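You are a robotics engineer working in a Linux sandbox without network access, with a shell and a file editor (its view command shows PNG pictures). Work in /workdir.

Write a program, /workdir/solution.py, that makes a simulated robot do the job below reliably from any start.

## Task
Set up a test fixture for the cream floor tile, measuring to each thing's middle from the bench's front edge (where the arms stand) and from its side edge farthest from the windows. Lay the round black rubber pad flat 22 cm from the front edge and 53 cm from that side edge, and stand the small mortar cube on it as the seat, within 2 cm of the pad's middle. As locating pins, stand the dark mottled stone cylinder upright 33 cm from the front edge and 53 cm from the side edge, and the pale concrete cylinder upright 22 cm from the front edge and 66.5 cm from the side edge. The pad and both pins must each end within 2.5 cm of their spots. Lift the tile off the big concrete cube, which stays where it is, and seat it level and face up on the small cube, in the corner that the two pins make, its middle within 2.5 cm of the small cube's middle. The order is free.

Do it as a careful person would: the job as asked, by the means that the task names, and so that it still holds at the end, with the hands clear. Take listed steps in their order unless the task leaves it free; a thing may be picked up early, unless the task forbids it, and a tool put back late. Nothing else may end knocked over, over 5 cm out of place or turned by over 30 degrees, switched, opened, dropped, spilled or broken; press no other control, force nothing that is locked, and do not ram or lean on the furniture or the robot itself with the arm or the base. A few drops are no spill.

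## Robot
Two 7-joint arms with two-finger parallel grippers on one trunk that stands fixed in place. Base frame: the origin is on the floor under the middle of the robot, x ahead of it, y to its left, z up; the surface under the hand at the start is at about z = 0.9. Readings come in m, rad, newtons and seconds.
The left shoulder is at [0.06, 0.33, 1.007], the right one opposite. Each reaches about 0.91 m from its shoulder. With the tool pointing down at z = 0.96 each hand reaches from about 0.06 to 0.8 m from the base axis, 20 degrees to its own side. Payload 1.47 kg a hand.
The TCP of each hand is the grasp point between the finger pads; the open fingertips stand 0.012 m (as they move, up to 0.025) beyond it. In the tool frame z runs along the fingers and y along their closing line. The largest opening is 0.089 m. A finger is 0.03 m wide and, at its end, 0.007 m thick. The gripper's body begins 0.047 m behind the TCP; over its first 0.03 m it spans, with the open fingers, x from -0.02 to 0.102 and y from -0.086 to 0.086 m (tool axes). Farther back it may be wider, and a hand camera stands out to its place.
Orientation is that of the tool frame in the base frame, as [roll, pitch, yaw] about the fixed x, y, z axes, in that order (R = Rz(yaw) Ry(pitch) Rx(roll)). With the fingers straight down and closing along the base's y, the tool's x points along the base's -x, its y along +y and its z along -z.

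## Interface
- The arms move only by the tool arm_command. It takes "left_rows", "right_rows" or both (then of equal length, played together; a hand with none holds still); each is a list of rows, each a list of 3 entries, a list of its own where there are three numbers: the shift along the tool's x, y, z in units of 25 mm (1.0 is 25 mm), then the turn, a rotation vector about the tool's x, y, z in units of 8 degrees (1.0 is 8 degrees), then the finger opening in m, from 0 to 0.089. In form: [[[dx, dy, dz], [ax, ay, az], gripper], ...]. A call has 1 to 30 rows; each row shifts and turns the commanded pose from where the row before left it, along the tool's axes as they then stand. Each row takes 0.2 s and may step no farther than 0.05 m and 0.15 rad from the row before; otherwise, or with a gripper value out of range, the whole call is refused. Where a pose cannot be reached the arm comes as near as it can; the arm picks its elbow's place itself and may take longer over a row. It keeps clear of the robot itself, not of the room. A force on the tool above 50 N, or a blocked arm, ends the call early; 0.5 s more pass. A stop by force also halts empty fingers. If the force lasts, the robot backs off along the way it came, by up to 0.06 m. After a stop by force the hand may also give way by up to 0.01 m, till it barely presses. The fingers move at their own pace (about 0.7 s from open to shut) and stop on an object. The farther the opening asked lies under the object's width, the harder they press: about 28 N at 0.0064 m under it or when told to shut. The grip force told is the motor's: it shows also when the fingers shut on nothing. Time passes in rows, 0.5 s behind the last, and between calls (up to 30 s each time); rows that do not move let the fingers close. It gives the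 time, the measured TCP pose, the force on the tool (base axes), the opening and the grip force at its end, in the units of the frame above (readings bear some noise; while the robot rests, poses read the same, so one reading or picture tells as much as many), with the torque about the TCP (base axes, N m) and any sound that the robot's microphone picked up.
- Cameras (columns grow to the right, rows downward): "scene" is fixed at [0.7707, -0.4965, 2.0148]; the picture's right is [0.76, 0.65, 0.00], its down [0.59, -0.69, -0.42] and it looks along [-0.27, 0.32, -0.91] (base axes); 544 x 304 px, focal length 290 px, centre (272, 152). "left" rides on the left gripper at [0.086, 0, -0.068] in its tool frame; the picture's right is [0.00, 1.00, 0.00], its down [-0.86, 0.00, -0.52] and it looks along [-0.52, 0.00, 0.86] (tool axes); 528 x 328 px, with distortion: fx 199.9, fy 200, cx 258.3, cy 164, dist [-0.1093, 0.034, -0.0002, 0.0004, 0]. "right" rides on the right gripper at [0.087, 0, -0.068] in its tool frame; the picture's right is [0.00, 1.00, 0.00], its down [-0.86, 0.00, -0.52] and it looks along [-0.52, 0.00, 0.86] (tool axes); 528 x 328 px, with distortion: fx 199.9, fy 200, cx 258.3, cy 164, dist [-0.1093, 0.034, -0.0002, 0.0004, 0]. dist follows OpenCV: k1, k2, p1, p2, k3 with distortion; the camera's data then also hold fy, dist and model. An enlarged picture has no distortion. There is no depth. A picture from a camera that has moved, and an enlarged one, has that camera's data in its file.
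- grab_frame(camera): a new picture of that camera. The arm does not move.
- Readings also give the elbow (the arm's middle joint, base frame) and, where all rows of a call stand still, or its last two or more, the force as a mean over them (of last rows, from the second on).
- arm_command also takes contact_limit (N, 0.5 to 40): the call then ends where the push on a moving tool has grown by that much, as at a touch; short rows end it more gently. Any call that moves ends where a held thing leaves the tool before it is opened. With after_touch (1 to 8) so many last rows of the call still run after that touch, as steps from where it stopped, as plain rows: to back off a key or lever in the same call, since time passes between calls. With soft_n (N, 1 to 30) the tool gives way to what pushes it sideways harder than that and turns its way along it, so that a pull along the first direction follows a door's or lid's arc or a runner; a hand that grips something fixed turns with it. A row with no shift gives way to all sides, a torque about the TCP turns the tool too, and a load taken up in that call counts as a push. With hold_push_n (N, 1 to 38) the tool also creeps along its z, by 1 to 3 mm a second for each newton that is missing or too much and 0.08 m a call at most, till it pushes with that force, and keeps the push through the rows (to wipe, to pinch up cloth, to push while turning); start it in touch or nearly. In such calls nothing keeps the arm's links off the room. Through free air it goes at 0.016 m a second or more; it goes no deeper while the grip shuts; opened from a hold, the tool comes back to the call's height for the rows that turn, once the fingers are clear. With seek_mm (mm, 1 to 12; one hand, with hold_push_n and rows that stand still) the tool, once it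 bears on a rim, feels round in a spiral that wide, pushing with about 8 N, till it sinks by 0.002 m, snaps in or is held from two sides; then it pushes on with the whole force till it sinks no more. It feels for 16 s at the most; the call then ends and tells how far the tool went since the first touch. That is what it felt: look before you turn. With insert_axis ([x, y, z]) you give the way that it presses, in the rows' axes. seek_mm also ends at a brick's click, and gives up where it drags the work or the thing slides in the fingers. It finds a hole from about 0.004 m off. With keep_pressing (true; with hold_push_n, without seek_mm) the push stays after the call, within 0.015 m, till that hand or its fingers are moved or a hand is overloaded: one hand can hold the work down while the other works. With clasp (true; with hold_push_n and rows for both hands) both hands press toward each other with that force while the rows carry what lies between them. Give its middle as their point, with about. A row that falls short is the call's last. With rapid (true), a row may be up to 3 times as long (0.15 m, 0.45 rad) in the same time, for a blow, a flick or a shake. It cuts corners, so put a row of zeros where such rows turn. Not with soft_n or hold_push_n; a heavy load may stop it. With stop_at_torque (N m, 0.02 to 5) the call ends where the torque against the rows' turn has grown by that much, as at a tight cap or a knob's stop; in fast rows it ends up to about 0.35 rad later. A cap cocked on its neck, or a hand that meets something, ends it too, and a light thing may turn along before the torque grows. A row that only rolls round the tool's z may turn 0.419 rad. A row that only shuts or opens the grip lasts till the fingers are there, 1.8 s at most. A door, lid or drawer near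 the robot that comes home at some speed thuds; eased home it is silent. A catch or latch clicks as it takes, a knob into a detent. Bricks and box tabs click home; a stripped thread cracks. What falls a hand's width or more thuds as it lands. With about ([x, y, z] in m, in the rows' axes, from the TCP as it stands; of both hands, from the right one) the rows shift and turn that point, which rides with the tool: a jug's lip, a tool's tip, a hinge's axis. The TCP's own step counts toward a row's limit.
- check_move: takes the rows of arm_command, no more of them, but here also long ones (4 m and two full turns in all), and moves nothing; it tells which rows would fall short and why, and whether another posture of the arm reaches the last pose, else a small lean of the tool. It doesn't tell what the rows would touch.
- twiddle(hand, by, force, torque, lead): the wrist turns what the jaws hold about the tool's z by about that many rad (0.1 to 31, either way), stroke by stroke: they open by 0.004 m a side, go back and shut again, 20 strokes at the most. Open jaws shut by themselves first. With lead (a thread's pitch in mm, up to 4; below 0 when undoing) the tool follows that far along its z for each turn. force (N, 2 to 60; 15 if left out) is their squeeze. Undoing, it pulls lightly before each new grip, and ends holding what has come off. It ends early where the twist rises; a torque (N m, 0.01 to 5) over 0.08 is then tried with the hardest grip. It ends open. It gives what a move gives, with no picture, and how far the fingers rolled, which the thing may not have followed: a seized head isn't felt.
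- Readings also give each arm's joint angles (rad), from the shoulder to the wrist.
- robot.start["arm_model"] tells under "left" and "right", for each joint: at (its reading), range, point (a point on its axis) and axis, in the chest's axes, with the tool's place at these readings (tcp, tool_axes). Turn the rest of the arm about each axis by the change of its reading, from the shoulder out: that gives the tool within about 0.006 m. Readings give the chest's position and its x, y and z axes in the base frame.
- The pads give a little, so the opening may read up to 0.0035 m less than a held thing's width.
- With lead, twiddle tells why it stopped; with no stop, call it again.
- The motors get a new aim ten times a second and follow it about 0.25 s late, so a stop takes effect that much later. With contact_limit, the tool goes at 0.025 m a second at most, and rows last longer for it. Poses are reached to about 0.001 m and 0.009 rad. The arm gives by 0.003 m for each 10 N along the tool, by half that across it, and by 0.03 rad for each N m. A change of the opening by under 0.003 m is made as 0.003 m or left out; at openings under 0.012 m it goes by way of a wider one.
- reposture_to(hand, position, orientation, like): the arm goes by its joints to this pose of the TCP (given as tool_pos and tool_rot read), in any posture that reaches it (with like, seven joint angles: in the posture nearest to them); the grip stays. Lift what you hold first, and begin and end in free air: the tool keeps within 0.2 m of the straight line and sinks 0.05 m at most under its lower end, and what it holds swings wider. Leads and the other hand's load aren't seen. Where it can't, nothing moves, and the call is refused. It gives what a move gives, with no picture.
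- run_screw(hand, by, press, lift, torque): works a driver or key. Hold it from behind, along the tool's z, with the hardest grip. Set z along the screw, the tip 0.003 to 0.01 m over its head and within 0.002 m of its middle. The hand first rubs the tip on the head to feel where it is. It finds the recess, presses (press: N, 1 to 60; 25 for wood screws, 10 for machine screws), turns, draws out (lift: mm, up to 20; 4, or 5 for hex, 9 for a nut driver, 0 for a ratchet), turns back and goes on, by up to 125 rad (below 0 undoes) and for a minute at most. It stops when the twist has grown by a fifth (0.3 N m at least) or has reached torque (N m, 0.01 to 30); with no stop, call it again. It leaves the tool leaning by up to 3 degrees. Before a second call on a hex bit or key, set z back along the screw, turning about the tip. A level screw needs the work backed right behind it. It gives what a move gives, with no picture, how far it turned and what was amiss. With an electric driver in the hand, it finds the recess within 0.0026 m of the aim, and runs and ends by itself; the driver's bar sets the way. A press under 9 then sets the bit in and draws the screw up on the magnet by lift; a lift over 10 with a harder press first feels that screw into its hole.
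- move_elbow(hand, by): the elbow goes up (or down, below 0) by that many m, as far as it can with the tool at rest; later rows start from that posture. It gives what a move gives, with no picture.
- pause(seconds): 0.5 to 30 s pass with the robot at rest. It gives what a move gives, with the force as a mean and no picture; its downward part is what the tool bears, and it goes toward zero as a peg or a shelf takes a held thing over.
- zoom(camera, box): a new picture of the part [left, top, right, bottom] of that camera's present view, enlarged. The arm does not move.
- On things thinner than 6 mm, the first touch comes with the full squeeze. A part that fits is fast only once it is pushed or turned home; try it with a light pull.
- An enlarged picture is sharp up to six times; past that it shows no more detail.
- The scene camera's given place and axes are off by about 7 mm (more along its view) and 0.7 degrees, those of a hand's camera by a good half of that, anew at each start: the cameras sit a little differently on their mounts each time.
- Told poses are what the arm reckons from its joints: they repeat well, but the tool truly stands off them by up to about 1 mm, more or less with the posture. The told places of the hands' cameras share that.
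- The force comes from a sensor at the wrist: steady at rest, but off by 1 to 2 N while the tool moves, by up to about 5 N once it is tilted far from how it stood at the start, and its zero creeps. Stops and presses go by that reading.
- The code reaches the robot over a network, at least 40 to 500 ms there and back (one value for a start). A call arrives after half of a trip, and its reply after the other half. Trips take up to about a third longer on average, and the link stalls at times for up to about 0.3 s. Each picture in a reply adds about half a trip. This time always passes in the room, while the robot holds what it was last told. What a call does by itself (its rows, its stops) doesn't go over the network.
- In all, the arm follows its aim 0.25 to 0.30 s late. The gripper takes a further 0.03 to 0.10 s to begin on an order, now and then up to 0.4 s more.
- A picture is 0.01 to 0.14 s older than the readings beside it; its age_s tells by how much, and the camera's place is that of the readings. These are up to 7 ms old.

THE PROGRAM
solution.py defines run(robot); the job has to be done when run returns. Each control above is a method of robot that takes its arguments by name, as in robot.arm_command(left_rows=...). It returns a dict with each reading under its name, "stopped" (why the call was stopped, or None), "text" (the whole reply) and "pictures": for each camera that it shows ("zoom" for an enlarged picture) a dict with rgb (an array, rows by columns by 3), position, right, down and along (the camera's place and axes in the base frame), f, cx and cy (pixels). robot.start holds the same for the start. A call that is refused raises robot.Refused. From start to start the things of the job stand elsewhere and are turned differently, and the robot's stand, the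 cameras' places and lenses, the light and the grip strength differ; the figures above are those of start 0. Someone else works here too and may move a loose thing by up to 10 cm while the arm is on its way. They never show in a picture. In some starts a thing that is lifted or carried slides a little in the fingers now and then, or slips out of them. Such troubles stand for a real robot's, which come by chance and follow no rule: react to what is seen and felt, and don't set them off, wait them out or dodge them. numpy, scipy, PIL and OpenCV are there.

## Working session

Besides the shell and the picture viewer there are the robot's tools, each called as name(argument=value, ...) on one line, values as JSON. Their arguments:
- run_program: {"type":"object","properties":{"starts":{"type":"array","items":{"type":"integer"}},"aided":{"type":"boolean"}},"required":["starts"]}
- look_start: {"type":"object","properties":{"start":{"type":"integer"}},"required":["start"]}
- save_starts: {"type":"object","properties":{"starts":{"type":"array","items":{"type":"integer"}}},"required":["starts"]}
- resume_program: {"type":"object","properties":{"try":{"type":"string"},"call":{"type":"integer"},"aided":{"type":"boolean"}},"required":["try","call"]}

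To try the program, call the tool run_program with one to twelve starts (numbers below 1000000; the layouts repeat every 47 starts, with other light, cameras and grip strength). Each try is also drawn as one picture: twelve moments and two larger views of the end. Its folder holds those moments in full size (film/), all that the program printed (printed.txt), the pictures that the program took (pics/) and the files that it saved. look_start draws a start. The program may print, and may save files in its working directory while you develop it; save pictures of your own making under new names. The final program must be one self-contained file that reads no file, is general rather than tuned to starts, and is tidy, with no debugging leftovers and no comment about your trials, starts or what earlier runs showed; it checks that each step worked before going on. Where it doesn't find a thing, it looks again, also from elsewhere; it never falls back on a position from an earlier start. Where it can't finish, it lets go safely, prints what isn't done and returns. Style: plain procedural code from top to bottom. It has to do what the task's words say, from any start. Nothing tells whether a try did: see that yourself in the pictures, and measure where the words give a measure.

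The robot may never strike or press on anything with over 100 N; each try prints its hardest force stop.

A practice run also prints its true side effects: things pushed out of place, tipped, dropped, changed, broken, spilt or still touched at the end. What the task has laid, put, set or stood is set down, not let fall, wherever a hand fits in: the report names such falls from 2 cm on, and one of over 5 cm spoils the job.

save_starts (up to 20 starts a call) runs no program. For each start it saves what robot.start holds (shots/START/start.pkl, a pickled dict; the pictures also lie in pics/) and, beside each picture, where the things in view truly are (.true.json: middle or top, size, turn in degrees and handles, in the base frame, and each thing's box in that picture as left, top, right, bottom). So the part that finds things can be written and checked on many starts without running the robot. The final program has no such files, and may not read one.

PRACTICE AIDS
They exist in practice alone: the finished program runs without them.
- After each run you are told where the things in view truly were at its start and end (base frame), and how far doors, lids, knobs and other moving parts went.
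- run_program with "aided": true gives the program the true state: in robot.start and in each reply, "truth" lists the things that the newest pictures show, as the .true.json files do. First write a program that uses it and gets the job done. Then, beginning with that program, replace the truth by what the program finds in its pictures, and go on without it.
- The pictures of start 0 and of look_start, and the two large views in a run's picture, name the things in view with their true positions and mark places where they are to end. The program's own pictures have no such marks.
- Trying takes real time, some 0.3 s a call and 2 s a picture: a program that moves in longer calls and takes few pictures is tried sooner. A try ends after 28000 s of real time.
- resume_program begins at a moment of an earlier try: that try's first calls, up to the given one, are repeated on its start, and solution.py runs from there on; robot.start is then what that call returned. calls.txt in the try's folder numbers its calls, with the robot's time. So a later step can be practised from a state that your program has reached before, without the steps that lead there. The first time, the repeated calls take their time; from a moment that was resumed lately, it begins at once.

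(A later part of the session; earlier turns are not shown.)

```bash
cd /workdir && ls && cat build.sh && wc -l src/* && cat src/a_head.py
```

```text
build.sh
clean.py
dev
old
pics
runs
shots
solution.py
src
start0
cd /workdir; cat src/a_head.py src/b_see.py src/c_track.py src/d_plan.py src/e_act.py > clean.py
if [ "$1" = clean ]; then cp clean.py solution.py; else cat clean.py src/z_dev.py > solution.py; fi
  325 src/a_head.py
  293 src/b_see.py
  111 src/c_track.py
  210 src/d_plan.py
  287 src/e_act.py
   59 src/z_dev.py
   11 src/z_resume.py
 1296 total
"""Sets up the tile's test fixture: rubber pad, mortar cube, two locating pins and the tile on its seat.

A pose is a pair (position, rotation matrix) in the base frame; many poses may be a pair of arrays.
Lengths are in m, angles in rad and forces in N.
"""
import cv2
import numpy as np
from scipy.optimize import least_squares
from scipy.sparse import csr_matrix
from scipy.sparse.csgraph import dijkstra
from scipy.spatial import cKDTree
from scipy.spatial.transform import Rotation

BENCH_Z = 0.9
UP = np.array([0.0, 0.0, 1.0])
HANDS = ("left", "right")
SIDE = {"left": 1.0, "right": -1.0}

# Half sizes along each thing's own axes. The block is the big concrete cube.
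HALF = {
    "pad": np.array([0.052, 0.052, 0.0064]),
    "cube": np.array([0.025, 0.025, 0.025]),
    "stone pin": np.array([0.027, 0.027, 0.05]),
    "concrete pin": np.array([0.027, 0.027, 0.05]),
    "tile": np.array([0.1, 0.075, 0.007]),
    "block": np.array([0.05, 0.05, 0.05]),
}
PINS = ("stone pin", "concrete pin")
ROUND = ("pad",) + PINS
SUPPORT = {"cube": "pad", "tile": "cube"}

# The colour of each thing's top against the bench's: ranges of brightness and of red over blue.
COLOURS = {
    "tile": ((0.93, 1.6), (1.0, 1.1)),
    "pad": ((0.0, 0.45), (0.5, 1.1)),
    "stone pin": ((0.4, 0.76), (0.95, 1.025)),
    "concrete pin": ((0.64, 1.0), (1.02, 1.12)),
    "cube": ((0.7, 1.15), (1.015, 1.12)),
}

# Distances from the bench's front edge and from its left edge; the windows are on the right.
SPOTS = {"pad": (0.22, 0.53), "stone pin": (0.33, 0.53), "concrete pin": (0.22, 0.665)}

# The concrete pin comes last, since the hand that brings the tile passes over its spot.
ORDER = ("stone pin", "pad", "cube", "tile", "concrete pin")

YAWS = np.radians(np.arange(-120, 121, 15))  # where a hand's camera may point
LEANS = np.radians([0, 10, 20, 30, 35, 40, 45, 50, 55, 60, 65])
ARMS_LENGTH = 0.87                     # a pin beyond this may have to be drawn nearer with the very fingertips,
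PINCHES = (0.01, 0.018, 0.024, 0.029)  # by a hand that stops so much short of its usual grip
PLAIN_POSTURE = [-0.9, -0.4, 0.0, 1.2, 0.0, 1.7, 0.0]
LEVEL_POSTURE = [0.7, 0.6, 0.1, 1.6, 2.3, 0.8, 2.0]  # of the left arm, with the hand level and the wrist high

OPEN = 0.089          # finger openings: to take a thing,
RELEASE = 0.072       # to leave it,
FORK = 0.06           # to push the pad,
SLOT = 0.028          # and round the tile's edge
LIFT = 0.018          # how high things are carried
MOVED = 0.013         # a shift that is more than a camera's error
PLAY = 0.006          # between the tile and each pin
FAINT_SCORE = 0.24    # how well an outline must fit to show that a thing is still there,
LEAST_SCORE = 0.3     # to show it in a new place,
SURE_SCORE = 0.38     # and to be beyond doubt

now = {}          # the robot's latest readings
bench = {}        # "corner": the front left corner, "heading": the direction away from the front edge
things = {}       # name -> pose
held = {}         # name -> the hand, and the thing's position and rotation in the tool frame
corrections = {}  # camera -> shift and turn on its mount, in its own axes


class Trouble(Exception):
    """A step did not work."""


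# ---------------------------------------------------------------- geometry

def turn(yaw):
    return Rotation.from_rotvec(np.multiply.outer(yaw, UP)).as_matrix()


def downward(yaw, lean=0.0):
    """Tool axes with the camera toward yaw and the fingers leaning from straight down toward yaw."""
    return turn(yaw) @ Rotation.from_euler("xy", [np.pi, -lean]).as_matrix()


def yaw_of(vector):
    return np.arctan2(vector[..., 1], vector[..., 0])


def wrap(angle, period=2 * np.pi):
    return (angle + period / 2) % period - period / 2


def apart(a, b):
    """The level distance of two points."""
    return np.linalg.norm((a - b)[..., :2], axis=-1)


def backed(pose, distance):
    """The pose drawn back along the fingers."""
    return pose[0] - distance * pose[1][..., 2], pose[1]


def raised(pose, height):
    return pose[0] + height * UP, pose[1]


def stacked(poses):
    return tuple(np.array(part) for part in zip(*poses))


def in_between(poses, step):
    """Poses in even steps along straight lines through the given ones."""
    path = [poses[0]]
    for (p, r), (q, s) in zip(poses, poses[1:]):
        twist = Rotation.from_matrix(r.T @ s).as_rotvec()
        count = int(max(np.linalg.norm(q - p) / step, np.linalg.norm(twist) / 0.12)) + 1
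        parts = np.arange(1, count + 1)[:, None] / count
        path += zip(p + parts * (q - p), r @ Rotation.from_rotvec(parts * twist).as_matrix())
    return path


def grid(reach, step, level=True):
    """Offsets up to reach, in a level disc or in a ball."""
    count = round(reach / step)
    line = np.arange(-count, count + 1) * step
    offsets = np.stack(np.meshgrid(line, line, [0.0] if level else line), -1).reshape(-1, 3)
    return offsets[np.linalg.norm(offsets, axis=1) < (count + 0.5) * step]


def on_bench(from_front, from_side, height=0.0):
    return bench["corner"] + turn(bench["heading"]) @ [from_front, -from_side, height]


def bench_distances(points):
    """How far points lie from the front edge and from the side edge."""
    return ((points - bench["corner"]) @ turn(bench["heading"]))[..., :2] * [1, -1]


def distance_to(name, points, pose=None):
    """The distance of points from a thing's surface, below 0 inside it."""
    centre, rotation = pose or things[name]
    local = np.abs((points - centre) @ rotation)
    if name in ROUND:
        beyond = np.stack([np.hypot(local[..., 0], local[..., 1]), local[..., 2]], -1) - HALF[name][1:]
    else:
        beyond = local - HALF[name]
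    return np.linalg.norm(np.maximum(beyond, 0), axis=-1) + np.minimum(beyond.max(-1), 0)


def resting(name, places):
    """The thing's middle at these places: on its support where that is, else on the bench or (the tile) the block."""
    floor = np.full(places.shape[:-1], BENCH_Z + (2 * HALF["block"][2] if name == "tile" else 0))
    support = SUPPORT.get(name)
    if support in things:
        middle = things[support][0]
        floor = np.where(apart(places, middle) < HALF[support][0] + 0.005, middle[2] + HALF[support][2], floor)
    return places * [1, 1, 0] + np.multiply.outer(floor + HALF[name][2], UP)


def rests_on(name, support):
    above = things[name][0] - things[support][0]
    return apart(above, 0) < HALF[support][0] + 0.005 and abs(above[2] - HALF[name][2] - HALF[support][2]) < 0.005


# ---------------------------------------------------------------- the arms' shape and reach

def tool(hand):
    return np.array(now[hand + "_tool_pos"]), Rotation.from_euler("xyz", now[hand + "_tool_rot"]).as_matrix()


def shoulder(hand):
    return np.array(now["chest position"]) + now["arm_model"][hand]["point"][0]


def fingertip(opening):
    """How far the fingertips stand beyond the TCP."""
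    return np.sqrt(0.055 ** 2 - (opening / 2 - 0.009) ** 2) - 0.030


def hand_balls(opening):
    """Balls (x, y, z, radius in the tool frame) that fill the hand."""
    tip, inner = fingertip(opening), opening / 2
    balls = [(0.086, 0, -0.072, 0.02), (0.06, 0, -0.1, 0.012), (-0.045, 0, -0.085, 0.02), (-0.045, 0, -0.11, 0.02)]
    balls += [(0, 0, z, 0.041) for z in (-0.14, -0.175, -0.21, -0.247)]
    for side in (-1, 1):
        balls += [(x, side * (inner + 0.005), tip - back, 0.006) for x in (-0.01, 0.01) for back in (0.006, 0.02)]
        balls += [(0, side * (inner + 0.012), tip - 0.038, 0.015), (0, side * (inner + 0.026), tip - 0.061, 0.017),
                  (0, side * (inner / 2 + 0.03), tip / 2 - 0.076, 0.017),
                  (0, side * 0.018, -0.067, 0.02), (0, side * 0.018, -0.105, 0.035)]
    return np.array(balls)


def wrist_centres(hand, poses):
    """Where the wrist's joints meet: 0.247 m behind the TCP and 0.076 m off the tool's axis, toward the shoulder."""
    behind, axes = backed(poses, 0.247)[0], poses[1][..., 2]
    inward = shoulder(hand) - behind
    inward -= (inward * axes).sum(-1, keepdims=True) * axes
    return behind + 0.076 * inward / np.linalg.norm(inward, axis=-1, keepdims=True)


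def spare_reach(hand, poses):
    """For each pose, how far the arm is from being stretched or folded."""
    span = np.linalg.norm(wrist_centres(hand, poses) - shoulder(hand), axis=-1)
    return np.minimum(0.648 - span, span - 0.25)


def spare_twist(hand, places, yaws, lean):
    """How much farther the hand could turn its camera toward the shoulder."""
    return 1.9 - 0.8 * lean - np.abs(wrap(yaws - yaw_of(places - shoulder(hand))))


def hand_gaps(hand, poses, opening, skip):
    """For each pose, the least gap that hand and forearm leave to the bench and to the things."""
    balls = hand_balls(opening)
    centres = poses[0][:, None] + balls[:, :3] @ poses[1].transpose(0, 2, 1)
    gaps = (centres[..., 2] - balls[:, 3] - BENCH_Z).min(1) + 0.012

    wrists = wrist_centres(hand, poses)
    inward = shoulder(hand) - wrists
    span = np.linalg.norm(inward, axis=1, keepdims=True)
    inward /= span
    across = np.cross(inward, UP)
    across /= np.linalg.norm(across, axis=1, keepdims=True)
    bend = np.arccos(np.clip((span ** 2 + 0.351 ** 2 - 0.298 ** 2) / (2 * 0.351 * span), -1, 1))
    forearm = np.cos(bend) * inward + np.sin(bend) * np.cross(across, inward)
    arm = [wrists + offset * across for offset in (-0.05, 0, 0.05)]
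    arm += [wrists + length * forearm for length in (0.06, 0.12, 0.18, 0.24, 0.3, 0.35)]
    centres = np.concatenate([centres, np.stack(arm, 1)], 1)
    radii = np.r_[balls[:, 3], [0.043] * 3, [0.033] * 4, [0.052] * 2]
    for name in set(things) - set(skip):
        gaps = np.minimum(gaps, (distance_to(name, centres) - radii).min(1))
    return gaps


def standing_gaps(name, places, skip=()):
    """For each place, the least gap that the thing, standing there, leaves to the others and to the bench's edges."""
    radius = HALF[name][0] * (1 if name in ROUND else np.sqrt(2))
    heights = BENCH_Z + (np.array([0.005]) if name == "pad" else np.array([0.005, 0.04, 0.07, 0.105]))
    columns = places[:, None] * [1, 1, 0] + np.outer(heights, UP)
    gaps = bench_distances(places).min(1)
    for other in set(things) - {name, *skip}:
        gaps = np.minimum(gaps, distance_to(other, columns).min(1) - radius)
    return gaps


# ---------------------------------------------------------------- moving

def note(reply):
    """Keeps a reply's readings, and lets a held thing follow the hand."""
    now.update(reply)
    for name, (hand, offset, rotation) in held.items():
        position, axes = tool(hand)
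        things[name] = position + axes @ offset, axes @ rotation
    return reply


def move(robot, hand, poses, opening, step=0.035, **options):
    """Moves the hand in straight lines through the poses. Gives the reason if it was stopped."""
    path = in_between([tool(hand), *poses], step)
    rows = []
    for (p, r), (q, s) in zip(path, path[1:]):
        shift, twist = r.T @ (q - p), Rotation.from_matrix(r.T @ s).as_rotvec(degrees=True)
        rows.append([(shift / 0.025).tolist(), (twist / 8).tolist(), opening])
    for first in range(0, len(rows), 30):
        if note(robot.arm_command(**{hand + "_rows": rows[first:first + 30]}, **options))["stopped"]:
            break
    return now["stopped"]


def feel_along(robot, hand, poses, opening, limit=5):
    """Moves slowly through the poses, stopping at a touch. Tells whether it was stopped."""
    return bool(move(robot, hand, poses, opening, step=0.005, contact_limit=limit))


def set_fingers(robot, hand, opening):
    note(robot.arm_command(**{hand + "_rows": [[[0, 0, 0], [0, 0, 0], opening]] * 3}))


def downward_force(robot, hand, seconds=0.5):
    return -note(robot.pause(seconds=seconds))[hand + "_mean force"][2]


def reposture(robot, hand, pose, like):
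    """Takes the arm by its joints to the pose, in a posture like the given one. Tells whether there was a way."""
    try:
        note(robot.reposture_to(hand=hand, position=pose[0].tolist(), like=like,
                                orientation=Rotation.from_matrix(pose[1]).as_euler("xyz").tolist()))
    except robot.Refused:
        return False
    return True


def rise(robot, hand, height):
    """Takes the hand up to that height, drawing it in where the arm would not reach."""
    position, rotation = tool(hand)
    if position[2] < height - 0.01:
        goal = np.r_[position[:2], height]
        while spare_reach(hand, (goal, rotation)) < 0.005 and apart(goal, shoulder(hand)) > 0.55:
            goal[:2] += 0.02 * (shoulder(hand) - goal)[:2]
        move(robot, hand, [(goal, rotation)], min(now[hand + "_opening"], OPEN))


def park(robot, hand):
    """Takes the empty hand up and out to its own side, with the arm in its plain posture."""
    pose = np.array([0.28, SIDE[hand] * 0.6, BENCH_Z + 0.35]), downward(SIDE[hand] * 0.6)
    if np.linalg.norm(tool(hand)[0] - pose[0]) > 0.02:
        rise(robot, hand, BENCH_Z + 0.27)
        if not any(reposture(robot, hand, pose, PLAIN_POSTURE) for _ in range(3)):
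            move(robot, hand, [pose], min(now[hand + "_opening"], OPEN))


def travel(robot, hand, pose, opening=OPEN):
    """Takes the empty hand over everything to the pose, with the other hand out of the way."""
    park(robot, HANDS[hand == "left"])
    way = [pose]
    swing = Rotation.from_matrix(tool(hand)[1].T @ pose[1]).magnitude()
    if apart(tool(hand)[0], pose[0]) > 0.03 or swing > 0.3:
        if swing > 1.2:
            park(robot, hand)
        rise(robot, hand, BENCH_Z + 0.19)
        way.insert(0, raised(pose, max(BENCH_Z + 0.19 - pose[0][2], 0)))
    if move(robot, hand, way, opening):
        raise Trouble("the %s hand was stopped on its way" % hand)
```

```bash
cd /workdir && cat src/b_see.py
```

```text
# ---------------------------------------------------------------- pictures

def corrected(view, correction):
    return dict(view, position=view["position"] + view["axes"] @ correction[:3],
                axes=view["axes"] @ Rotation.from_rotvec(correction[3:]).as_matrix())


def camera_of(picture, camera):
    """Where the camera stood for this picture, and its lens."""
    view = {key: picture[key] for key in ("position", "f", "cx", "cy")}
    view["axes"] = np.column_stack([picture["right"], picture["down"], picture["along"]])
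    return corrected(view, corrections.get(camera, np.zeros(6)))


def project(view, points):
    """Pixel columns, rows and depths of points."""
    local = (points - view["position"]) @ view["axes"]
    depth = np.maximum(local[..., 2], 0.02)
    return view["cx"] + view["f"] * local[..., 0] / depth, view["cy"] + view["f"] * local[..., 1] / depth, depth


def sample(image, columns, rows):
    """The image's values at a table of places; 0 outside it."""
    return cv2.remap(image, columns.astype(np.float32), rows.astype(np.float32), cv2.INTER_LINEAR)


def sharp_edges(rgb):
    """For each pixel, how clearly an edge in brightness or hue stands out, as a vector at twice its normal's angle."""
    channels = np.log(rgb + 20) @ np.float32([[1, 1, 1], [1, -1, 1], [1, 0, -2]])
    channels = np.dstack([cv2.GaussianBlur(channels[..., i], (0, 0), blur) for i, blur in enumerate((1.0, 2.0, 2.0))])
    slopes = cv2.Sobel(channels, -1, 1, 0) + 1j * cv2.Sobel(channels, -1, 0, 1)
    slopes /= np.median(np.abs(slopes), axis=(0, 1)) + 1e-3
    energy = (np.abs(slopes) ** 2).sum(2)
    edges = (slopes ** 2).sum(2) / (energy + cv2.GaussianBlur(energy, (0, 0), 4.0) + 4.0)
    return np.dstack([edges.real, edges.imag]).astype(np.float32)


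def robot_balls():
    """Balls (x, y, z, radius in the base frame) that cover both hands and arms."""
    balls = []
    for hand in HANDS:
        pose = tool(hand)
        balls += [(*(pose[0] + pose[1] @ ball[:3]), ball[3]) for ball in hand_balls(now[hand + "_opening"])]
        joints = [backed(pose, 0.247)[0], wrist_centres(hand, pose), now[hand + "_elbow"], shoulder(hand)]
        balls += [(*centre, 0.05) for a, b in zip(joints, joints[1:]) for centre in np.linspace(a, b, 9)]
    return np.array(balls)


def view_of(picture, camera):
    """A picture made ready for measuring: the camera's data, the colours without distortion and the edges."""
    rgb = picture["rgb"].astype(np.float32)
    if "dist" in picture:
        lens, plain = (np.array([[picture["f"], 0, picture["cx"]], [0, picture[f], picture["cy"]], [0, 0, 1]])
                       for f in ("fy", "f"))
        rgb = cv2.undistort(rgb, lens, np.array(picture["dist"]), None, plain)
    return dict(camera_of(picture, camera), rgb=rgb, edges=sharp_edges(rgb), robot=robot_balls())


def take_view(robot, camera):
    return view_of(note(robot.grab_frame(camera=camera))["pictures"][camera], camera)


def take_close_up(robot, point):
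    """The scene camera's enlarged view of the surroundings of a point."""
    whole = robot.start["pictures"]["scene"]
    column, row, depth = project(camera_of(whole, "scene"), point)
    size = np.array(whole["rgb"].shape[1::-1])
    half = size * min(0.19 * whole["f"] / depth / size[1], 0.5)
    middle = np.clip([column, row], half, size - half)
    box = np.r_[middle - half, middle + half].round().astype(int).tolist()
    return view_of(note(robot.zoom(camera="scene", box=box))["pictures"]["zoom"], "scene")


# ---------------------------------------------------------------- matching outlines

def edge_pieces(half, is_round, length):
    """A box's or cylinder's edges in short pieces: middle, span, both faces' normals, and whether it is sharp."""
    if is_round:
        corners = turn(np.linspace(0, 2 * np.pi, 24, endpoint=False))[:, :, 0] * half
    else:
        corners = np.array([(1, 1, 0), (-1, 1, 0), (-1, -1, 0), (1, -1, 0)]) * half
    sides = np.roll(corners, -1, 0) - corners
    normals = np.cross(sides, UP) / np.linalg.norm(sides, axis=1, keepdims=True)
    up, pieces = half[2] * UP, []
    for i, (corner, side, normal) in enumerate(zip(corners, sides, normals)):
        for start, span, other, sharp in ((corner + up, side, UP, True), (corner - up, side, -UP, True),
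                                          (corner - up, 2 * up, normals[i - 1], not is_round)):
            count = int(np.linalg.norm(span) / length) + 1
            pieces += [(start + (k + 0.5) / count * span, span / count, normal, other, sharp) for k in range(count)]
    return pieces


def outline(name):
    return stacked(edge_pieces(HALF[name], name in ROUND, 0.3 * HALF[name].max()))


def depth_map(view, skip=None):
    """For each pixel, the depth of the robot or of a known thing that covers it."""
    depths = np.full(view["rgb"].shape[:2], 9, np.float32)
    balls = sorted(zip(*project(view, view["robot"][:, :3]), view["robot"][:, 3]), key=lambda ball: -ball[2])
    for column, row, depth, radius in balls:
        if depth > 2 * radius:
            cv2.circle(depths, (int(column), int(row)), int(1.15 * view["f"] * radius / depth) + 2, depth - radius, -1)
    for name in set(things) - {skip}:
        columns, rows, reaches = project(view, things[name][0] + outline(name)[0] @ things[name][1].T)
        if reaches.min() > 0.02:
            hull = cv2.convexHull(np.int32(np.c_[columns, rows]))
            covered = cv2.fillConvexPoly(np.zeros(depths.shape, np.uint8), hull, 1)
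            rows, columns = np.nonzero(cv2.dilate(covered, np.ones((5, 5))))
            rays = np.c_[columns - view["cx"], rows - view["cy"], np.full(len(rows), view["f"])]
            rays = rays @ view["axes"].T / view["f"]
            lengths, depth = np.linalg.norm(rays, axis=1), np.full(len(rows), reaches.min())
            for _ in range(8):
                gaps = distance_to(name, view["position"] + depth[:, None] * rays) - 4 * depth / view["f"]
                depth = np.minimum(depth + np.maximum(gaps, 0) / lengths, reaches.max())
            depths[rows, columns] = np.minimum(depths[rows, columns], depth)
    return depths


def edge_scores(view, depths, model, centres, rotation):
    """For each centre, how well the model's visible edges lie on the picture's, and the share of them in view."""
    middles, spans, first, second = [np.float32(part @ rotation.T) for part in model[:4]]
    to_camera, axes = np.float32(view["position"] - centres), np.float32(view["axes"])
    facing = [to_camera @ normals.T > (middles * normals).sum(1) for normals in (first, second)]
    shown = (facing[0] != facing[1]) | (facing[0] & model[4])
    used = shown.any(0) | ~shown.any()
    x, y, depth = [middles[used] @ axis - (to_camera @ axis)[:, None] for axis in axes.T]
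    depth = np.maximum(depth, 0.02)
    x, y = x / depth, y / depth
    dx, dy, dz = (spans[used] @ axes).T
    dx, dy = dx - x * dz, dy - y * dz
    length = np.hypot(dx, dy) + 1e-9
    columns, rows = view["cx"] + view["f"] * x, view["cy"] + view["f"] * y
    edges = sample(view["edges"], columns, rows)
    agreement = (edges[..., 0] * (dy * dy - dx * dx) - edges[..., 1] * 2 * dx * dy) / length ** 2
    weights = shown[:, used] * length / depth
    weights = weights / (weights.sum(1, keepdims=True) + 1e-9) * (sample(depths, columns, rows) > depth - 0.012)
    share = weights.sum(1)
    return (weights * agreement).sum(1) / (0.25 + 0.75 * share), share


def best_poses(view, depths, model, centres, rotations, count=1):
    """The best-scoring poses that lie apart from each other, as (score, share in view, centre, rotation)."""
    batches = np.array_split(centres, len(centres) // 4000 + 1)
    results = np.array([np.hstack([edge_scores(view, depths, model, batch, rotation) for batch in batches])
                        for rotation in rotations])
    scores, best = results[:, 0].max(0), []
    while len(best) < count and scores.max() > -1:
        place = scores.argmax()
        way = results[:, 0, place].argmax()
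        best.append((*results[way, :, place], centres[place], rotations[way]))
        scores[apart(centres, centres[place]) < 0.018] = -1
    return best


def weaker_sides(view, depths, model, centre, rotation):
    """The score of a box's sides in view without the best two. It tells a tile from the bench's corner."""
    sides = [edge_scores(view, depths, [part[model[2] @ normal > 0.9] for part in model], centre[None], rotation)
             for normal in np.unique(model[2], axis=0)]
    scores = sorted(score[0] for score, share in sides if share[0] > 0.5) or [0.0]
    return np.mean(scores[:max(len(scores) - 2, 1)])


def softened(view, pixels):
    return dict(view, edges=cv2.GaussianBlur(view["edges"], (0, 0), pixels))


def colours_at(view, depths, points):
    """The colours of those points that nothing known hides."""
    columns, rows, depth = project(view, points[None])
    return sample(view["rgb"], columns, rows)[sample(depths, columns, rows) > depth - 0.012]


def has_its_colour(view, depths, name, centre, rotation):
    points = outline(name)[0] @ rotation.T
    rim = points[points[:, 2] > points[:, 2].max() - 0.004]
    top = colours_at(view, depths, centre + np.vstack([rim * [part, part, 1] for part in (0.5, 0.65, 0.78, 0.88)]))
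    around = np.r_[centre[:2], BENCH_Z] + grid(HALF[name][0] + 0.13, 0.01)
    is_bare = (bench_distances(around).min(1) > 0) & (apart(around, centre) > HALF[name][0] + 0.04)
    ground = colours_at(view, depths, around[is_bare])
    if min(len(top), len(ground)) < 10:
        return False
    brightness = np.median(top.mean(1)) / np.median(ground.mean(1))
    warmth = np.median(top[:, 0] / (top[:, 2] + 1e-3)) / np.median(ground[:, 0] / (ground[:, 2] + 1e-3))
    (darkest, brightest), (coolest, warmest) = COLOURS[name]
    washed_out = np.median(top.max(1)) > 250
    return darkest <= brightness <= brightest and (washed_out or coolest <= warmth <= warmest)


def has_stayed(name, centre):
    return name in things and apart(centre, things[name][0]) < MOVED


def candidates(view, name, near, reach):
    """Poses near a point that fit the thing's outline and colour, as (score, share in view, pose), the best first."""
    depths, model = depth_map(view, name), outline(name)
    pixel = np.linalg.norm(near - view["position"]) / view["f"]
    step = np.clip(3 * pixel, 0.003, 0.005)
    centres = near + grid(reach, step)
    if name not in held:
        centres = resting(name, centres[bench_distances(centres).min(1) > -0.01])
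    for other in set(things) - {name}:
        centres = centres[distance_to(other, centres) > HALF[name].min() - 0.008]
    columns, rows, _ = project(view, centres)
    centres = centres[(columns > 0) & (columns < depths.shape[1]) & (rows > 0) & (rows < depths.shape[0])]
    if not len(centres):
        return []
    swing = step / HALF[name][0]
    yaws = [0.0] if name in ROUND else np.arange(0, np.pi if name == "tile" else np.pi / 2, swing)
    coarse = softened(view, 0.67 * step / pixel)
    seeds = [best[2:] for best in best_poses(coarse, depths, model, centres, turn(yaws), 10)]
    found = []
    for centre, rotation in seeds + ([things[name]] if name in things else []):
        for part in (1 / 2, 1 / 6, 1 / 18):
            rotations = [rotation] if name in ROUND else turn(np.arange(-2, 3) * part * swing) @ rotation
            centres = centre + part * grid(3 * step, step)
            score, share, centre, rotation = best_poses(view, depths, model, centres, rotations)[0]
        if name == "tile":
            score = (score + weaker_sides(view, depths, model, centre, rotation)) / 2
        if share > 0.4 and (has_stayed(name, centre) or has_its_colour(view, depths, name, centre, rotation)):
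            found.append((score, share, (centre, rotation)))
    return sorted(found, key=lambda entry: -entry[0] * (1.3 if has_stayed(name, entry[2][0]) else 1))


def locate(view, name, near, reach, plainly=False):
    """The thing's pose, if the view shows it near the point. With plainly, only a sight beyond doubt counts."""
    for score, share, pose in candidates(view, name, near, reach)[:1]:
        least = FAINT_SCORE if has_stayed(name, pose[0]) else LEAST_SCORE
        if score > (SURE_SCORE + max(0.7 - share, 0) if plainly else least):
            return pose
    return None


# ---------------------------------------------------------------- calibrating the cameras

def misfits(correction, view, seen, true, doubts):
    """How far the corrected camera sees the true points off the seen ones, and how unlikely the correction is."""
    columns, rows, depths = project(view, seen)
    off = np.array(project(corrected(view, correction), true)[:2]) - [columns, rows]
    return np.r_[(off * depths / view["f"] / doubts).ravel(), correction / np.repeat([0.005, 0.007], 3)]


def calibrate(camera, view, seen, true, doubts):
    """Finds how the camera sits on its mount from where points seem to be and where they are."""
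    corrections[camera] = least_squares(misfits, np.zeros(6), x_scale=0.005, loss="soft_l1", f_scale=2,
                                        args=(view, np.array(seen), np.array(true), np.array(doubts))).x


def calibrate_hand(view, hand):
    """Calibrates a hand's camera on its own open fingertips. Gives the view as corrected."""
    tips = np.array([[0, -0.0479, 0], [0, 0.0479, 0]])
    finger = edge_pieces(np.array([0.015, 0.0035, 0.012]), False, 0.003)
    model = stacked([(middle + tip, *rest) for tip in tips for middle, *rest in finger if middle[2] > -0.011])
    depths = np.full(view["rgb"].shape[:2], 9, np.float32)
    centre, rotation = tool(hand)
    for reach, step, blur in ((0.02, 0.0012, 2.0), (0.0024, 0.0004, 0.5), (0.0006, 0.0001, 0.5)):
        rolls = Rotation.from_rotvec(np.outer(np.arange(-2, 3) * 6 * step, view["axes"][:, 2])).as_matrix()
        score, _, centre, rotation = best_poses(softened(view, blur), depths, model,
                                                centre + grid(reach, step, level=False), rolls @ rotation)[0]
    if score < LEAST_SCORE:
        return view
    calibrate(hand, view, centre + tips @ rotation.T, tool(hand)[0] + tips @ tool(hand)[1].T, 0.0002)
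    return corrected(view, corrections[hand])


# ---------------------------------------------------------------- the bench's edges

def measure_bench(view):
    """Fits the front and left edges as two square lines where the bench's colour ends. Tells whether both were seen."""
    depths = depth_map(view)
    colour = np.median(colours_at(view, depths, np.array([0.62, 0.25, BENCH_Z]) + grid(0.12, 0.01)), axis=0)
    ratios = cv2.GaussianBlur(view["rgb"], (0, 0), 1.0) / np.float32(colour) + 0.01
    blueness = np.log(ratios[..., 2] / ratios[..., 0])
    likeness = np.clip(1.5 - blueness / 0.08, 0, 1) * np.clip((ratios.mean(2) - 0.45) / 0.3, 0, 1)
    across, along = np.arange(0.1, 1.0, 0.001), np.arange(-0.2, 0.9, 0.005)
    best = None
    for heading in np.radians(np.arange(-10, 10.1, 0.2)):
        forward, left, _ = turn(heading).T
        edges = []
        for outward, direction, sign in ((forward, left, -1), (left, forward, 1)):
            points = across[:, None, None] * outward + along[:, None] * direction + BENCH_Z * UP
            columns, rows, _ = project(view, points)
            level = np.where(sample(depths, columns, rows) > 8.9, sample(likeness, columns, rows), np.nan)
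            lengths = 0.005 * np.nansum(sign * (level[:-4] - level[4:]), axis=1)
            edges.append((lengths.max(), across[lengths.argmax() + 2] * outward))
        lengths, offsets = zip(*edges)
        if best is None or sum(lengths) > sum(best[0]):
            best = lengths, sum(offsets) + BENCH_Z * UP, heading
    if min(best[0]) > 0.08:
        bench.update(corner=best[1], heading=best[2])
    return min(best[0]) > 0.08
```

```bash
cd /workdir && cat src/c_track.py src/d_plan.py
```

```text
# ---------------------------------------------------------------- keeping track of the things

def observe(view, name, reach=0.13, plainly=False):
    """Tells whether the thing is seen near its last place. Notes its pose from a sharp, steep view or if it moved."""
    pose = locate(view, name, things[name][0], reach, plainly)
    if pose is not None:
        line = pose[0] - view["position"]
        distance = np.linalg.norm(line)
        if distance < 0.0016 * view["f"] and line[2] < -0.6 * distance or not has_stayed(name, pose[0]):
            things[name] = pose
    return pose is not None


def look(robot, hand, target=None):
    """Brings the things near the hand's camera up to date. Tells whether the target was seen."""
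    view = take_view(robot, hand)
    near = [name for name in COLOURS if name not in held and np.linalg.norm(things[name][0] - view["position"]) < 0.4]
    return target in [name for name in near if observe(view, name, plainly=name != target)]


def glance(robot):
    """Notes what the scene camera plainly shows to have moved."""
    view = take_view(robot, "scene")
    for name in set(COLOURS) - set(held):
        observe(view, name, plainly=True)


def others_moved(earlier, target):
    return not all(has_stayed(name, earlier[name][0]) for name in things if name != target)


def overlook(robot, hand, point):
    """The hand camera's view of a point from well above."""
    yaw, distance = yaw_of(point - shoulder(hand)), apart(point, shoulder(hand))
    span = np.clip(distance - 0.03, 0.35, 0.6)
    position = shoulder(hand) * [1, 1, 0] + turn(yaw) @ [span, 0, BENCH_Z + 0.29]
    travel(robot, hand, (position, downward(yaw, 0.45 + distance - span)))
    view = take_view(robot, hand)
    return view if hand in corrections else calibrate_hand(view, hand)


def nearer_hand(point):
    return HANDS[int(apart(point, shoulder("right")) < apart(point, shoulder("left")))]


def find(robot, name, overview):
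    """Searches close-ups of the likely places, then with the hands' cameras. Tells whether a close-up was enough."""
    middle = on_bench(0.3, 0.55)
    guesses = [things[name][0]] if name in things else []
    guesses += [pose[0] for _, _, pose in candidates(overview, name, middle, 0.65)[:3]]
    for point in guesses:
        pose = locate(take_close_up(robot, point), name, point, 0.13, plainly=True)
        if pose is not None:
            things[name] = pose
            return True
    places = np.array([on_bench(front, side) for front in (0.15, 0.45) for side in (0.25, 0.55, 0.85)])
    for point in [*guesses[:1], *places[np.argsort(apart(places, (guesses or [middle])[0]))]]:
        pose = locate(overlook(robot, nearer_hand(point), point), name, point, 0.3)
        if pose is not None:
            things[name] = pose
            park(robot, nearer_hand(point))
            return False
    raise Trouble("the %s is not to be seen" % name)


def look_over(robot):
    """With the hands out of the way, checks that each thing is where it was last seen, unless the tile covers it."""
    for hand in HANDS:
        park(robot, hand)
    overview = take_view(robot, "scene")
    for name in COLOURS:
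        if name not in ("pad", "cube") or not rests_on("tile", "cube"):
            pose = locate(overview, name, things[name][0], 0.03)
            if pose is None or not has_stayed(name, pose[0]):
                find(robot, name, overview)


def survey(robot):
    """Measures the bench, finds the things and calibrates the three cameras."""
    things.clear()
    corrections.pop("scene", None)
    for hand in HANDS:
        park(robot, hand)
    for point in ((0.45, 0.33, BENCH_Z), (0.6, 0.55, BENCH_Z), (0.45, 0.1, BENCH_Z)):
        if measure_bench(overlook(robot, "left", np.array(point))):
            break
    else:
        raise Trouble("the bench's edges are not to be seen")
    views = [overlook(robot, "left", on_bench(0.2, 0.22))]
    measure_bench(views[0])

    park(robot, "left")
    overview, in_overview = take_view(robot, "scene"), {}
    for name in COLOURS:
        in_overview[name] = find(robot, name, overview)
        things.setdefault("block", raised(things["tile"], -HALF["tile"][2] - HALF["block"][2]))
    views.append(overlook(robot, "right", things["tile"][0]))

    pairs = []
    for name in COLOURS:
        distances = [np.linalg.norm(things[name][0] - view["position"]) for view in views]
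        pose = locate(views[np.argmin(distances)], name, things[name][0], 0.05)
        if pose is not None:
            if in_overview[name]:
                pairs.append((things[name][0], pose[0], 0.02 * min(distances) ** 2))
            things[name] = pose
    if pairs:
        calibrate("scene", overview, *stacked(pairs))
    things["block"] = raised(things["tile"], -HALF["tile"][2] - HALF["block"][2])


# ---------------------------------------------------------------- planning
# A plan is a hand and its way: a list of poses that begins at the thing. Where there is no way, the plan is None.

def grip_poses(name, centres, yaws, lean, short):
    """The hand's poses on the cube or an upright pin. A hand that leans far takes a pin higher up, and short of it."""
    far = np.clip((lean - 0.75) / 0.25, 0, 1)
    offset = [0, 0, 0.009] if name == "cube" else [-0.008 * far - short, 0, 0.027 + 0.013 * far - 0.15 * short]
    return centres + turn(yaws) @ offset, downward(yaws, lean)


def ignored_with(name):
    """What does not hinder a hand that moves this thing."""
    return (name, "pad") if name == "cube" else (name,)


def grip_costs(hand, name, centre, yaws, lean, short, opening):
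    """How awkward the grip is at each yaw; infinite where it is out of reach or the hand would touch something."""
    grips = grip_poses(name, centre, yaws, lean, short)
    stages = [raised(grips, LIFT)] + [backed(grips, distance) for distance in (0, 0.03, 0.06, 0.09, 0.12)]
    reach = np.min([spare_reach(hand, poses) for poses in stages], axis=0)
    twist = spare_twist(hand, centre, yaws, lean)
    costs = np.where((reach > 0.001) & (twist > 0), 0.1 * (2 - twist) + 20 * np.maximum(0.025 - reach, 0), np.inf)
    if np.isfinite(costs).any():
        gaps = np.min([hand_gaps(hand, poses, opening, ignored_with(name)) for poses in stages], axis=0)
        costs += np.where(gaps > 0.003, 40 * np.maximum(0.025 - gaps, 0), np.inf)
    return costs


def shortest_way(hand, name, goal, lean, short, takes, puts, skip):
    """The best low way over a lattice of places and yaws, with its cost. The ends are rows of x, y, yaw and cost."""
    start = things[name][0]
    places = (start + goal) / 2 + grid(apart(start, goal) / 2 + 0.16, 0.015)
    nodes = np.array([(x, y, yaw) for x, y, _ in places[standing_gaps(name, places, skip) > 0.004] for yaw in YAWS])
    nodes = np.vstack([takes[:, :3], puts[:, :3], nodes.reshape(-1, 3)])
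    is_end = np.arange(len(nodes)) < len(takes) + len(puts)
    centres = np.c_[nodes[:, :2], np.full(len(nodes), max(start[2], goal[2]) + LIFT)]
    positions, rotations = grip_poses(name, centres, nodes[:, 2], lean, short)

    reach = spare_reach(hand, (positions, rotations))
    usable = np.flatnonzero(is_end | (reach > 0.002) & (spare_twist(hand, centres, nodes[:, 2], lean) > 0))
    gaps = np.zeros(len(nodes))
    gaps[usable] = np.minimum(hand_gaps(hand, (positions[usable], rotations[usable]), RELEASE, ignored_with(name)),
                              standing_gaps(name, centres[usable], skip))
    usable = np.flatnonzero(is_end | (gaps > 0.004))
    effort = 1 + 20 * np.maximum(1 - gaps / 0.035, 0) ** 2 + 100 * np.maximum(0.015 - reach, 0)

    scaled = nodes * [1, 1, 0.06]
    first, second = usable[cKDTree(scaled[usable]).query_pairs(0.027, output_type="ndarray")].T
    lengths = (np.linalg.norm(scaled[first] - scaled[second], axis=1) + 1e-6) * (effort[first] + effort[second]) / 2
    costs, previous = dijkstra(csr_matrix((lengths, (first, second)), shape=(len(nodes),) * 2), directed=False,
                               indices=np.arange(len(takes)), return_predecessors=True)
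    costs = takes[:, 3:] + costs[:, len(takes):len(takes) + len(puts)] + puts[:, 3]
    if np.isinf(costs.min()):
        return np.inf, None
    take, put = np.unravel_index(costs.argmin(), costs.shape)
    chain = [len(takes) + put]
    while chain[0] != take:
        chain.insert(0, previous[take, chain[0]])
    way = [(positions[i], rotations[i]) for i in chain]
    return costs.min(), [grip_poses(name, start, takes[take, 2], lean, short)] + way


def plan_carry(name, goal):
    """The plan for taking the cube or a pin from above: the hand and the lean that make the way easiest."""
    start, rotation = things[name]
    skip = ("pad",) if name == "cube" and max(start[2], goal[2]) > BENCH_Z + HALF["cube"][2] + 0.005 else ()
    if standing_gaps(name, goal[None], skip)[0] < 0.002:
        return None
    take_yaws = wrap(yaw_of(rotation[:, 0]) + np.arange(4) * np.pi / 2) if name == "cube" else YAWS
    take_yaws = take_yaws[np.abs(take_yaws) <= YAWS.max()]
    choices = []
    for hand in HANDS:
        grips = [(lean, 0.0) for lean in LEANS]
        if name in PINS and apart(start, shoulder(hand)) > ARMS_LENGTH and apart(start, goal) < 0.07:
            grips += [(lean, short) for lean in LEANS[-3:] for short in PINCHES]
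        for lean, short in grips:
            ends = []
            for centre, yaws, opening in ((start, take_yaws, OPEN), (goal, YAWS, RELEASE)):
                costs = grip_costs(hand, name, centre, yaws, lean, short, opening)
                costs += (lean + apart(centre, shoulder(hand))) / 2 + 40 * short
                ends.append(np.c_[np.tile(centre[:2], (len(yaws), 1)), yaws, costs][np.isfinite(costs)])
            if len(ends[0]) and len(ends[1]):
                least = ends[0][:, 3].min() + apart(start, goal) + ends[1][:, 3].min()
                choices.append((least, hand, lean, short, ends))
    best_cost, best_plan = np.inf, None
    for least, hand, lean, short, ends in sorted(choices, key=lambda choice: choice[0])[:8]:
        if least < best_cost:
            cost, way = shortest_way(hand, name, goal, lean, short, *ends, skip)
            if cost < best_cost:
                best_cost, best_plan = cost, (hand, way)
    return best_plan


def plan_straight_push(start, end):
    """The cost and the plan for pushing the pad with the flanks of two parted fingers."""
    skip = ("pad", "cube") if rests_on("cube", "pad") else ("pad",)
    places = np.linspace(start, end, int(apart(start, end) / 0.01) + 2)
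    pad_gaps = standing_gaps("pad", places, skip)
    best = np.inf, None
    if pad_gaps.min() < min(pad_gaps[0], 0.004):
        return best
    direction = yaw_of(end - start)
    ahead = turn(direction)[:, 0]
    for flank, lean in ((1, 0.0), (-1, 0.0), (-1, 0.3), (-1, 0.6)):
        yaw = direction if flank > 0 else wrap(direction + np.pi)
        rotation = downward(yaw, lean)
        behind = np.sqrt(HALF["pad"][0] ** 2 - (FORK / 2) ** 2) + 0.009 * np.tan(lean) - 0.0015
        offset = (0.004 - HALF["pad"][2]) * UP - behind * ahead - rotation @ [0.015 * flank, 0, fingertip(FORK)]
        way = [(start + offset - 0.012 * ahead, rotation), (end + offset, rotation)]
        path = stacked([backed(way[0], distance) for distance in (0, 0.04, 0.08)]
                       + [(place + offset, rotation) for place in places])
        for hand in HANDS:
            reach, twist = spare_reach(hand, path).min(), spare_twist(hand, path[0], yaw, lean).min()
            if reach < 0.004 or twist < 0 or abs(yaw) > YAWS.max():
                continue
            gap = hand_gaps(hand, path, FORK, skip).min()
            if "cube" in skip:
                pushing = stacked([(things["pad"][0] + offset, rotation)])
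                gap = min(gap, hand_gaps(hand, pushing, FORK, set(things) - {"cube"})[0])
            cost = (0.15 + apart(start, end) + lean - 0.02 * flank + 0.03 * (2 - twist) + 5 * max(0.025 - reach, 0)
                    + 20 * max(0.016 - gap, 0) + 20 * max(0.016 - pad_gaps[1:].min(), 0))
            if gap > 0.004 and cost < best[0]:
                best = cost, (hand, way)
    return best


def plan_push(goal):
    """The plan for pushing the pad straight to the goal, or for the first of two pushes."""
    start = things["pad"][0]
    best_cost, best_plan = plan_straight_push(start, goal)
    for via in (start + goal) / 2 + grid(apart(start, goal) / 2 + 0.08, 0.025):
        if 0.3 + apart(start, via) + apart(via, goal) < best_cost and min(apart(start, via), apart(via, goal)) > 0.02:
            cost, plan = plan_straight_push(start, via)
            cost += plan_straight_push(via, goal)[0] if plan else 0
            if cost < best_cost:
                best_cost, best_plan = cost, plan
    return best_plan


def tile_heading():
    """The direction of the tile's short sides, away from the robot."""
    return bench["heading"] + wrap(yaw_of(things["tile"][1][:, 1]) - bench["heading"], np.pi)


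def edge_grip(centre, heading):
    """The left hand's pose on the tile's left edge: level, aimed at its middle, wrist and camera toward the robot."""
    along = turn(heading + 0.22) @ [0, -1, 0]
    return centre - 0.084 * along, np.column_stack([np.cross(-UP, along), -UP, along])


def plan_tile(goal):
    """The plan for the tile: up, across, down a little short of the goal, and then level on to just above it."""
    take, put = edge_grip(things["tile"][0], tile_heading()), edge_grip(goal, bench["heading"])
    aside = put[0] - 0.012 * turn(bench["heading"])[:, 0], put[1]
    top = max(take[0][2], put[0][2]) + 0.025
    way = [take, raised(take, top - take[0][2]), raised(aside, top - put[0][2]),
           raised(aside, 0.012), raised(put, 0.012)]
    there_and_away = [raised(backed(take, 0.1), 0.17), backed(take, 0.07), *way, put, backed(put, 0.07)]
    path = stacked(in_between(there_and_away, 0.015))
    gaps = [hand_gaps("left", path, SLOT, ("tile", "block", "cube", "pad")).min() - 0.002]
    for name in set(PINS) & set(things):
        gaps += [distance_to("tile", np.r_[things[name][0][:2], goal[2]], (middle, turn(bench["heading"] + np.pi / 2)))
                 - HALF[name][0] for middle in (goal, goal + aside[0] - put[0])]
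    return ("left", way) if min(gaps) > 0.002 and spare_reach("left", path).min() > 0 else None


def plan_move(name, goal):
    if name == "pad":
        return plan_push(goal)
    return plan_tile(goal) if name == "tile" else plan_carry(name, goal)


def plan_if(other, pose, name, goal):
    """The plan for the thing if the other one had that pose, or with None if it were gone."""
    before = things[other]
    things[other] = pose or (before[0] + 9.0, before[1])
    plan = plan_move(name, goal)
    things[other] = before
    return plan


def waiting_places(name):
    """Places where the thing could wait, the handiest first: near, and clear of the others and of the tile's way."""
    places = np.array([on_bench(from_front, from_side, HALF[name][2])
                       for from_front in np.arange(0.06, 0.52, 0.04) for from_side in np.arange(0.12, 1.0, 0.05)])
    busy = np.vstack([np.linspace(things["block"][0], on_bench(0.2, 0.25), 14),
                      [on_bench(*spot) for spot in SPOTS.values()]])
    stretch = np.minimum(*[apart(places, shoulder(hand)) for hand in HANDS])
    gaps, way = standing_gaps(name, places), apart(places, things[name][0])
    costs = (way + 3 * np.maximum(stretch - 0.7, 0) + 10 * np.maximum(0.08 - gaps, 0)
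             + 10 * np.maximum(0.15 - apart(places[:, None], busy).min(1), 0))
    return [places[i] for i in np.argsort(costs) if gaps[i] > 0.02 and stretch[i] < 0.88 and way[i] > 0.04]


def plan_room(name, goal):
    """Which thing to stand where, so that there is a plan for this one. It may be the thing itself."""
    movable = [other for other in ("concrete pin", "cube", "stone pin") if other == name or not rests_on(other, "pad")]
    hindering = [other for other in movable if other != name and plan_if(other, None, name, goal)]
    for other in [name] * (name in movable) + hindering:
        for place in waiting_places(other)[:20]:
            if plan_if(other, (place, things[other][1]), name, goal) and plan_carry(other, place):
                return other, place
    for hand in HANDS:
        inward = (shoulder(hand) - things[name][0]) * [1, 1, 0]
        place = things[name][0] + 0.05 * inward / np.linalg.norm(inward)
        if name in PINS and np.linalg.norm(inward) > ARMS_LENGTH and plan_carry(name, place):
            return name, place
    raise Trouble("there is no free way for the " + name)
```

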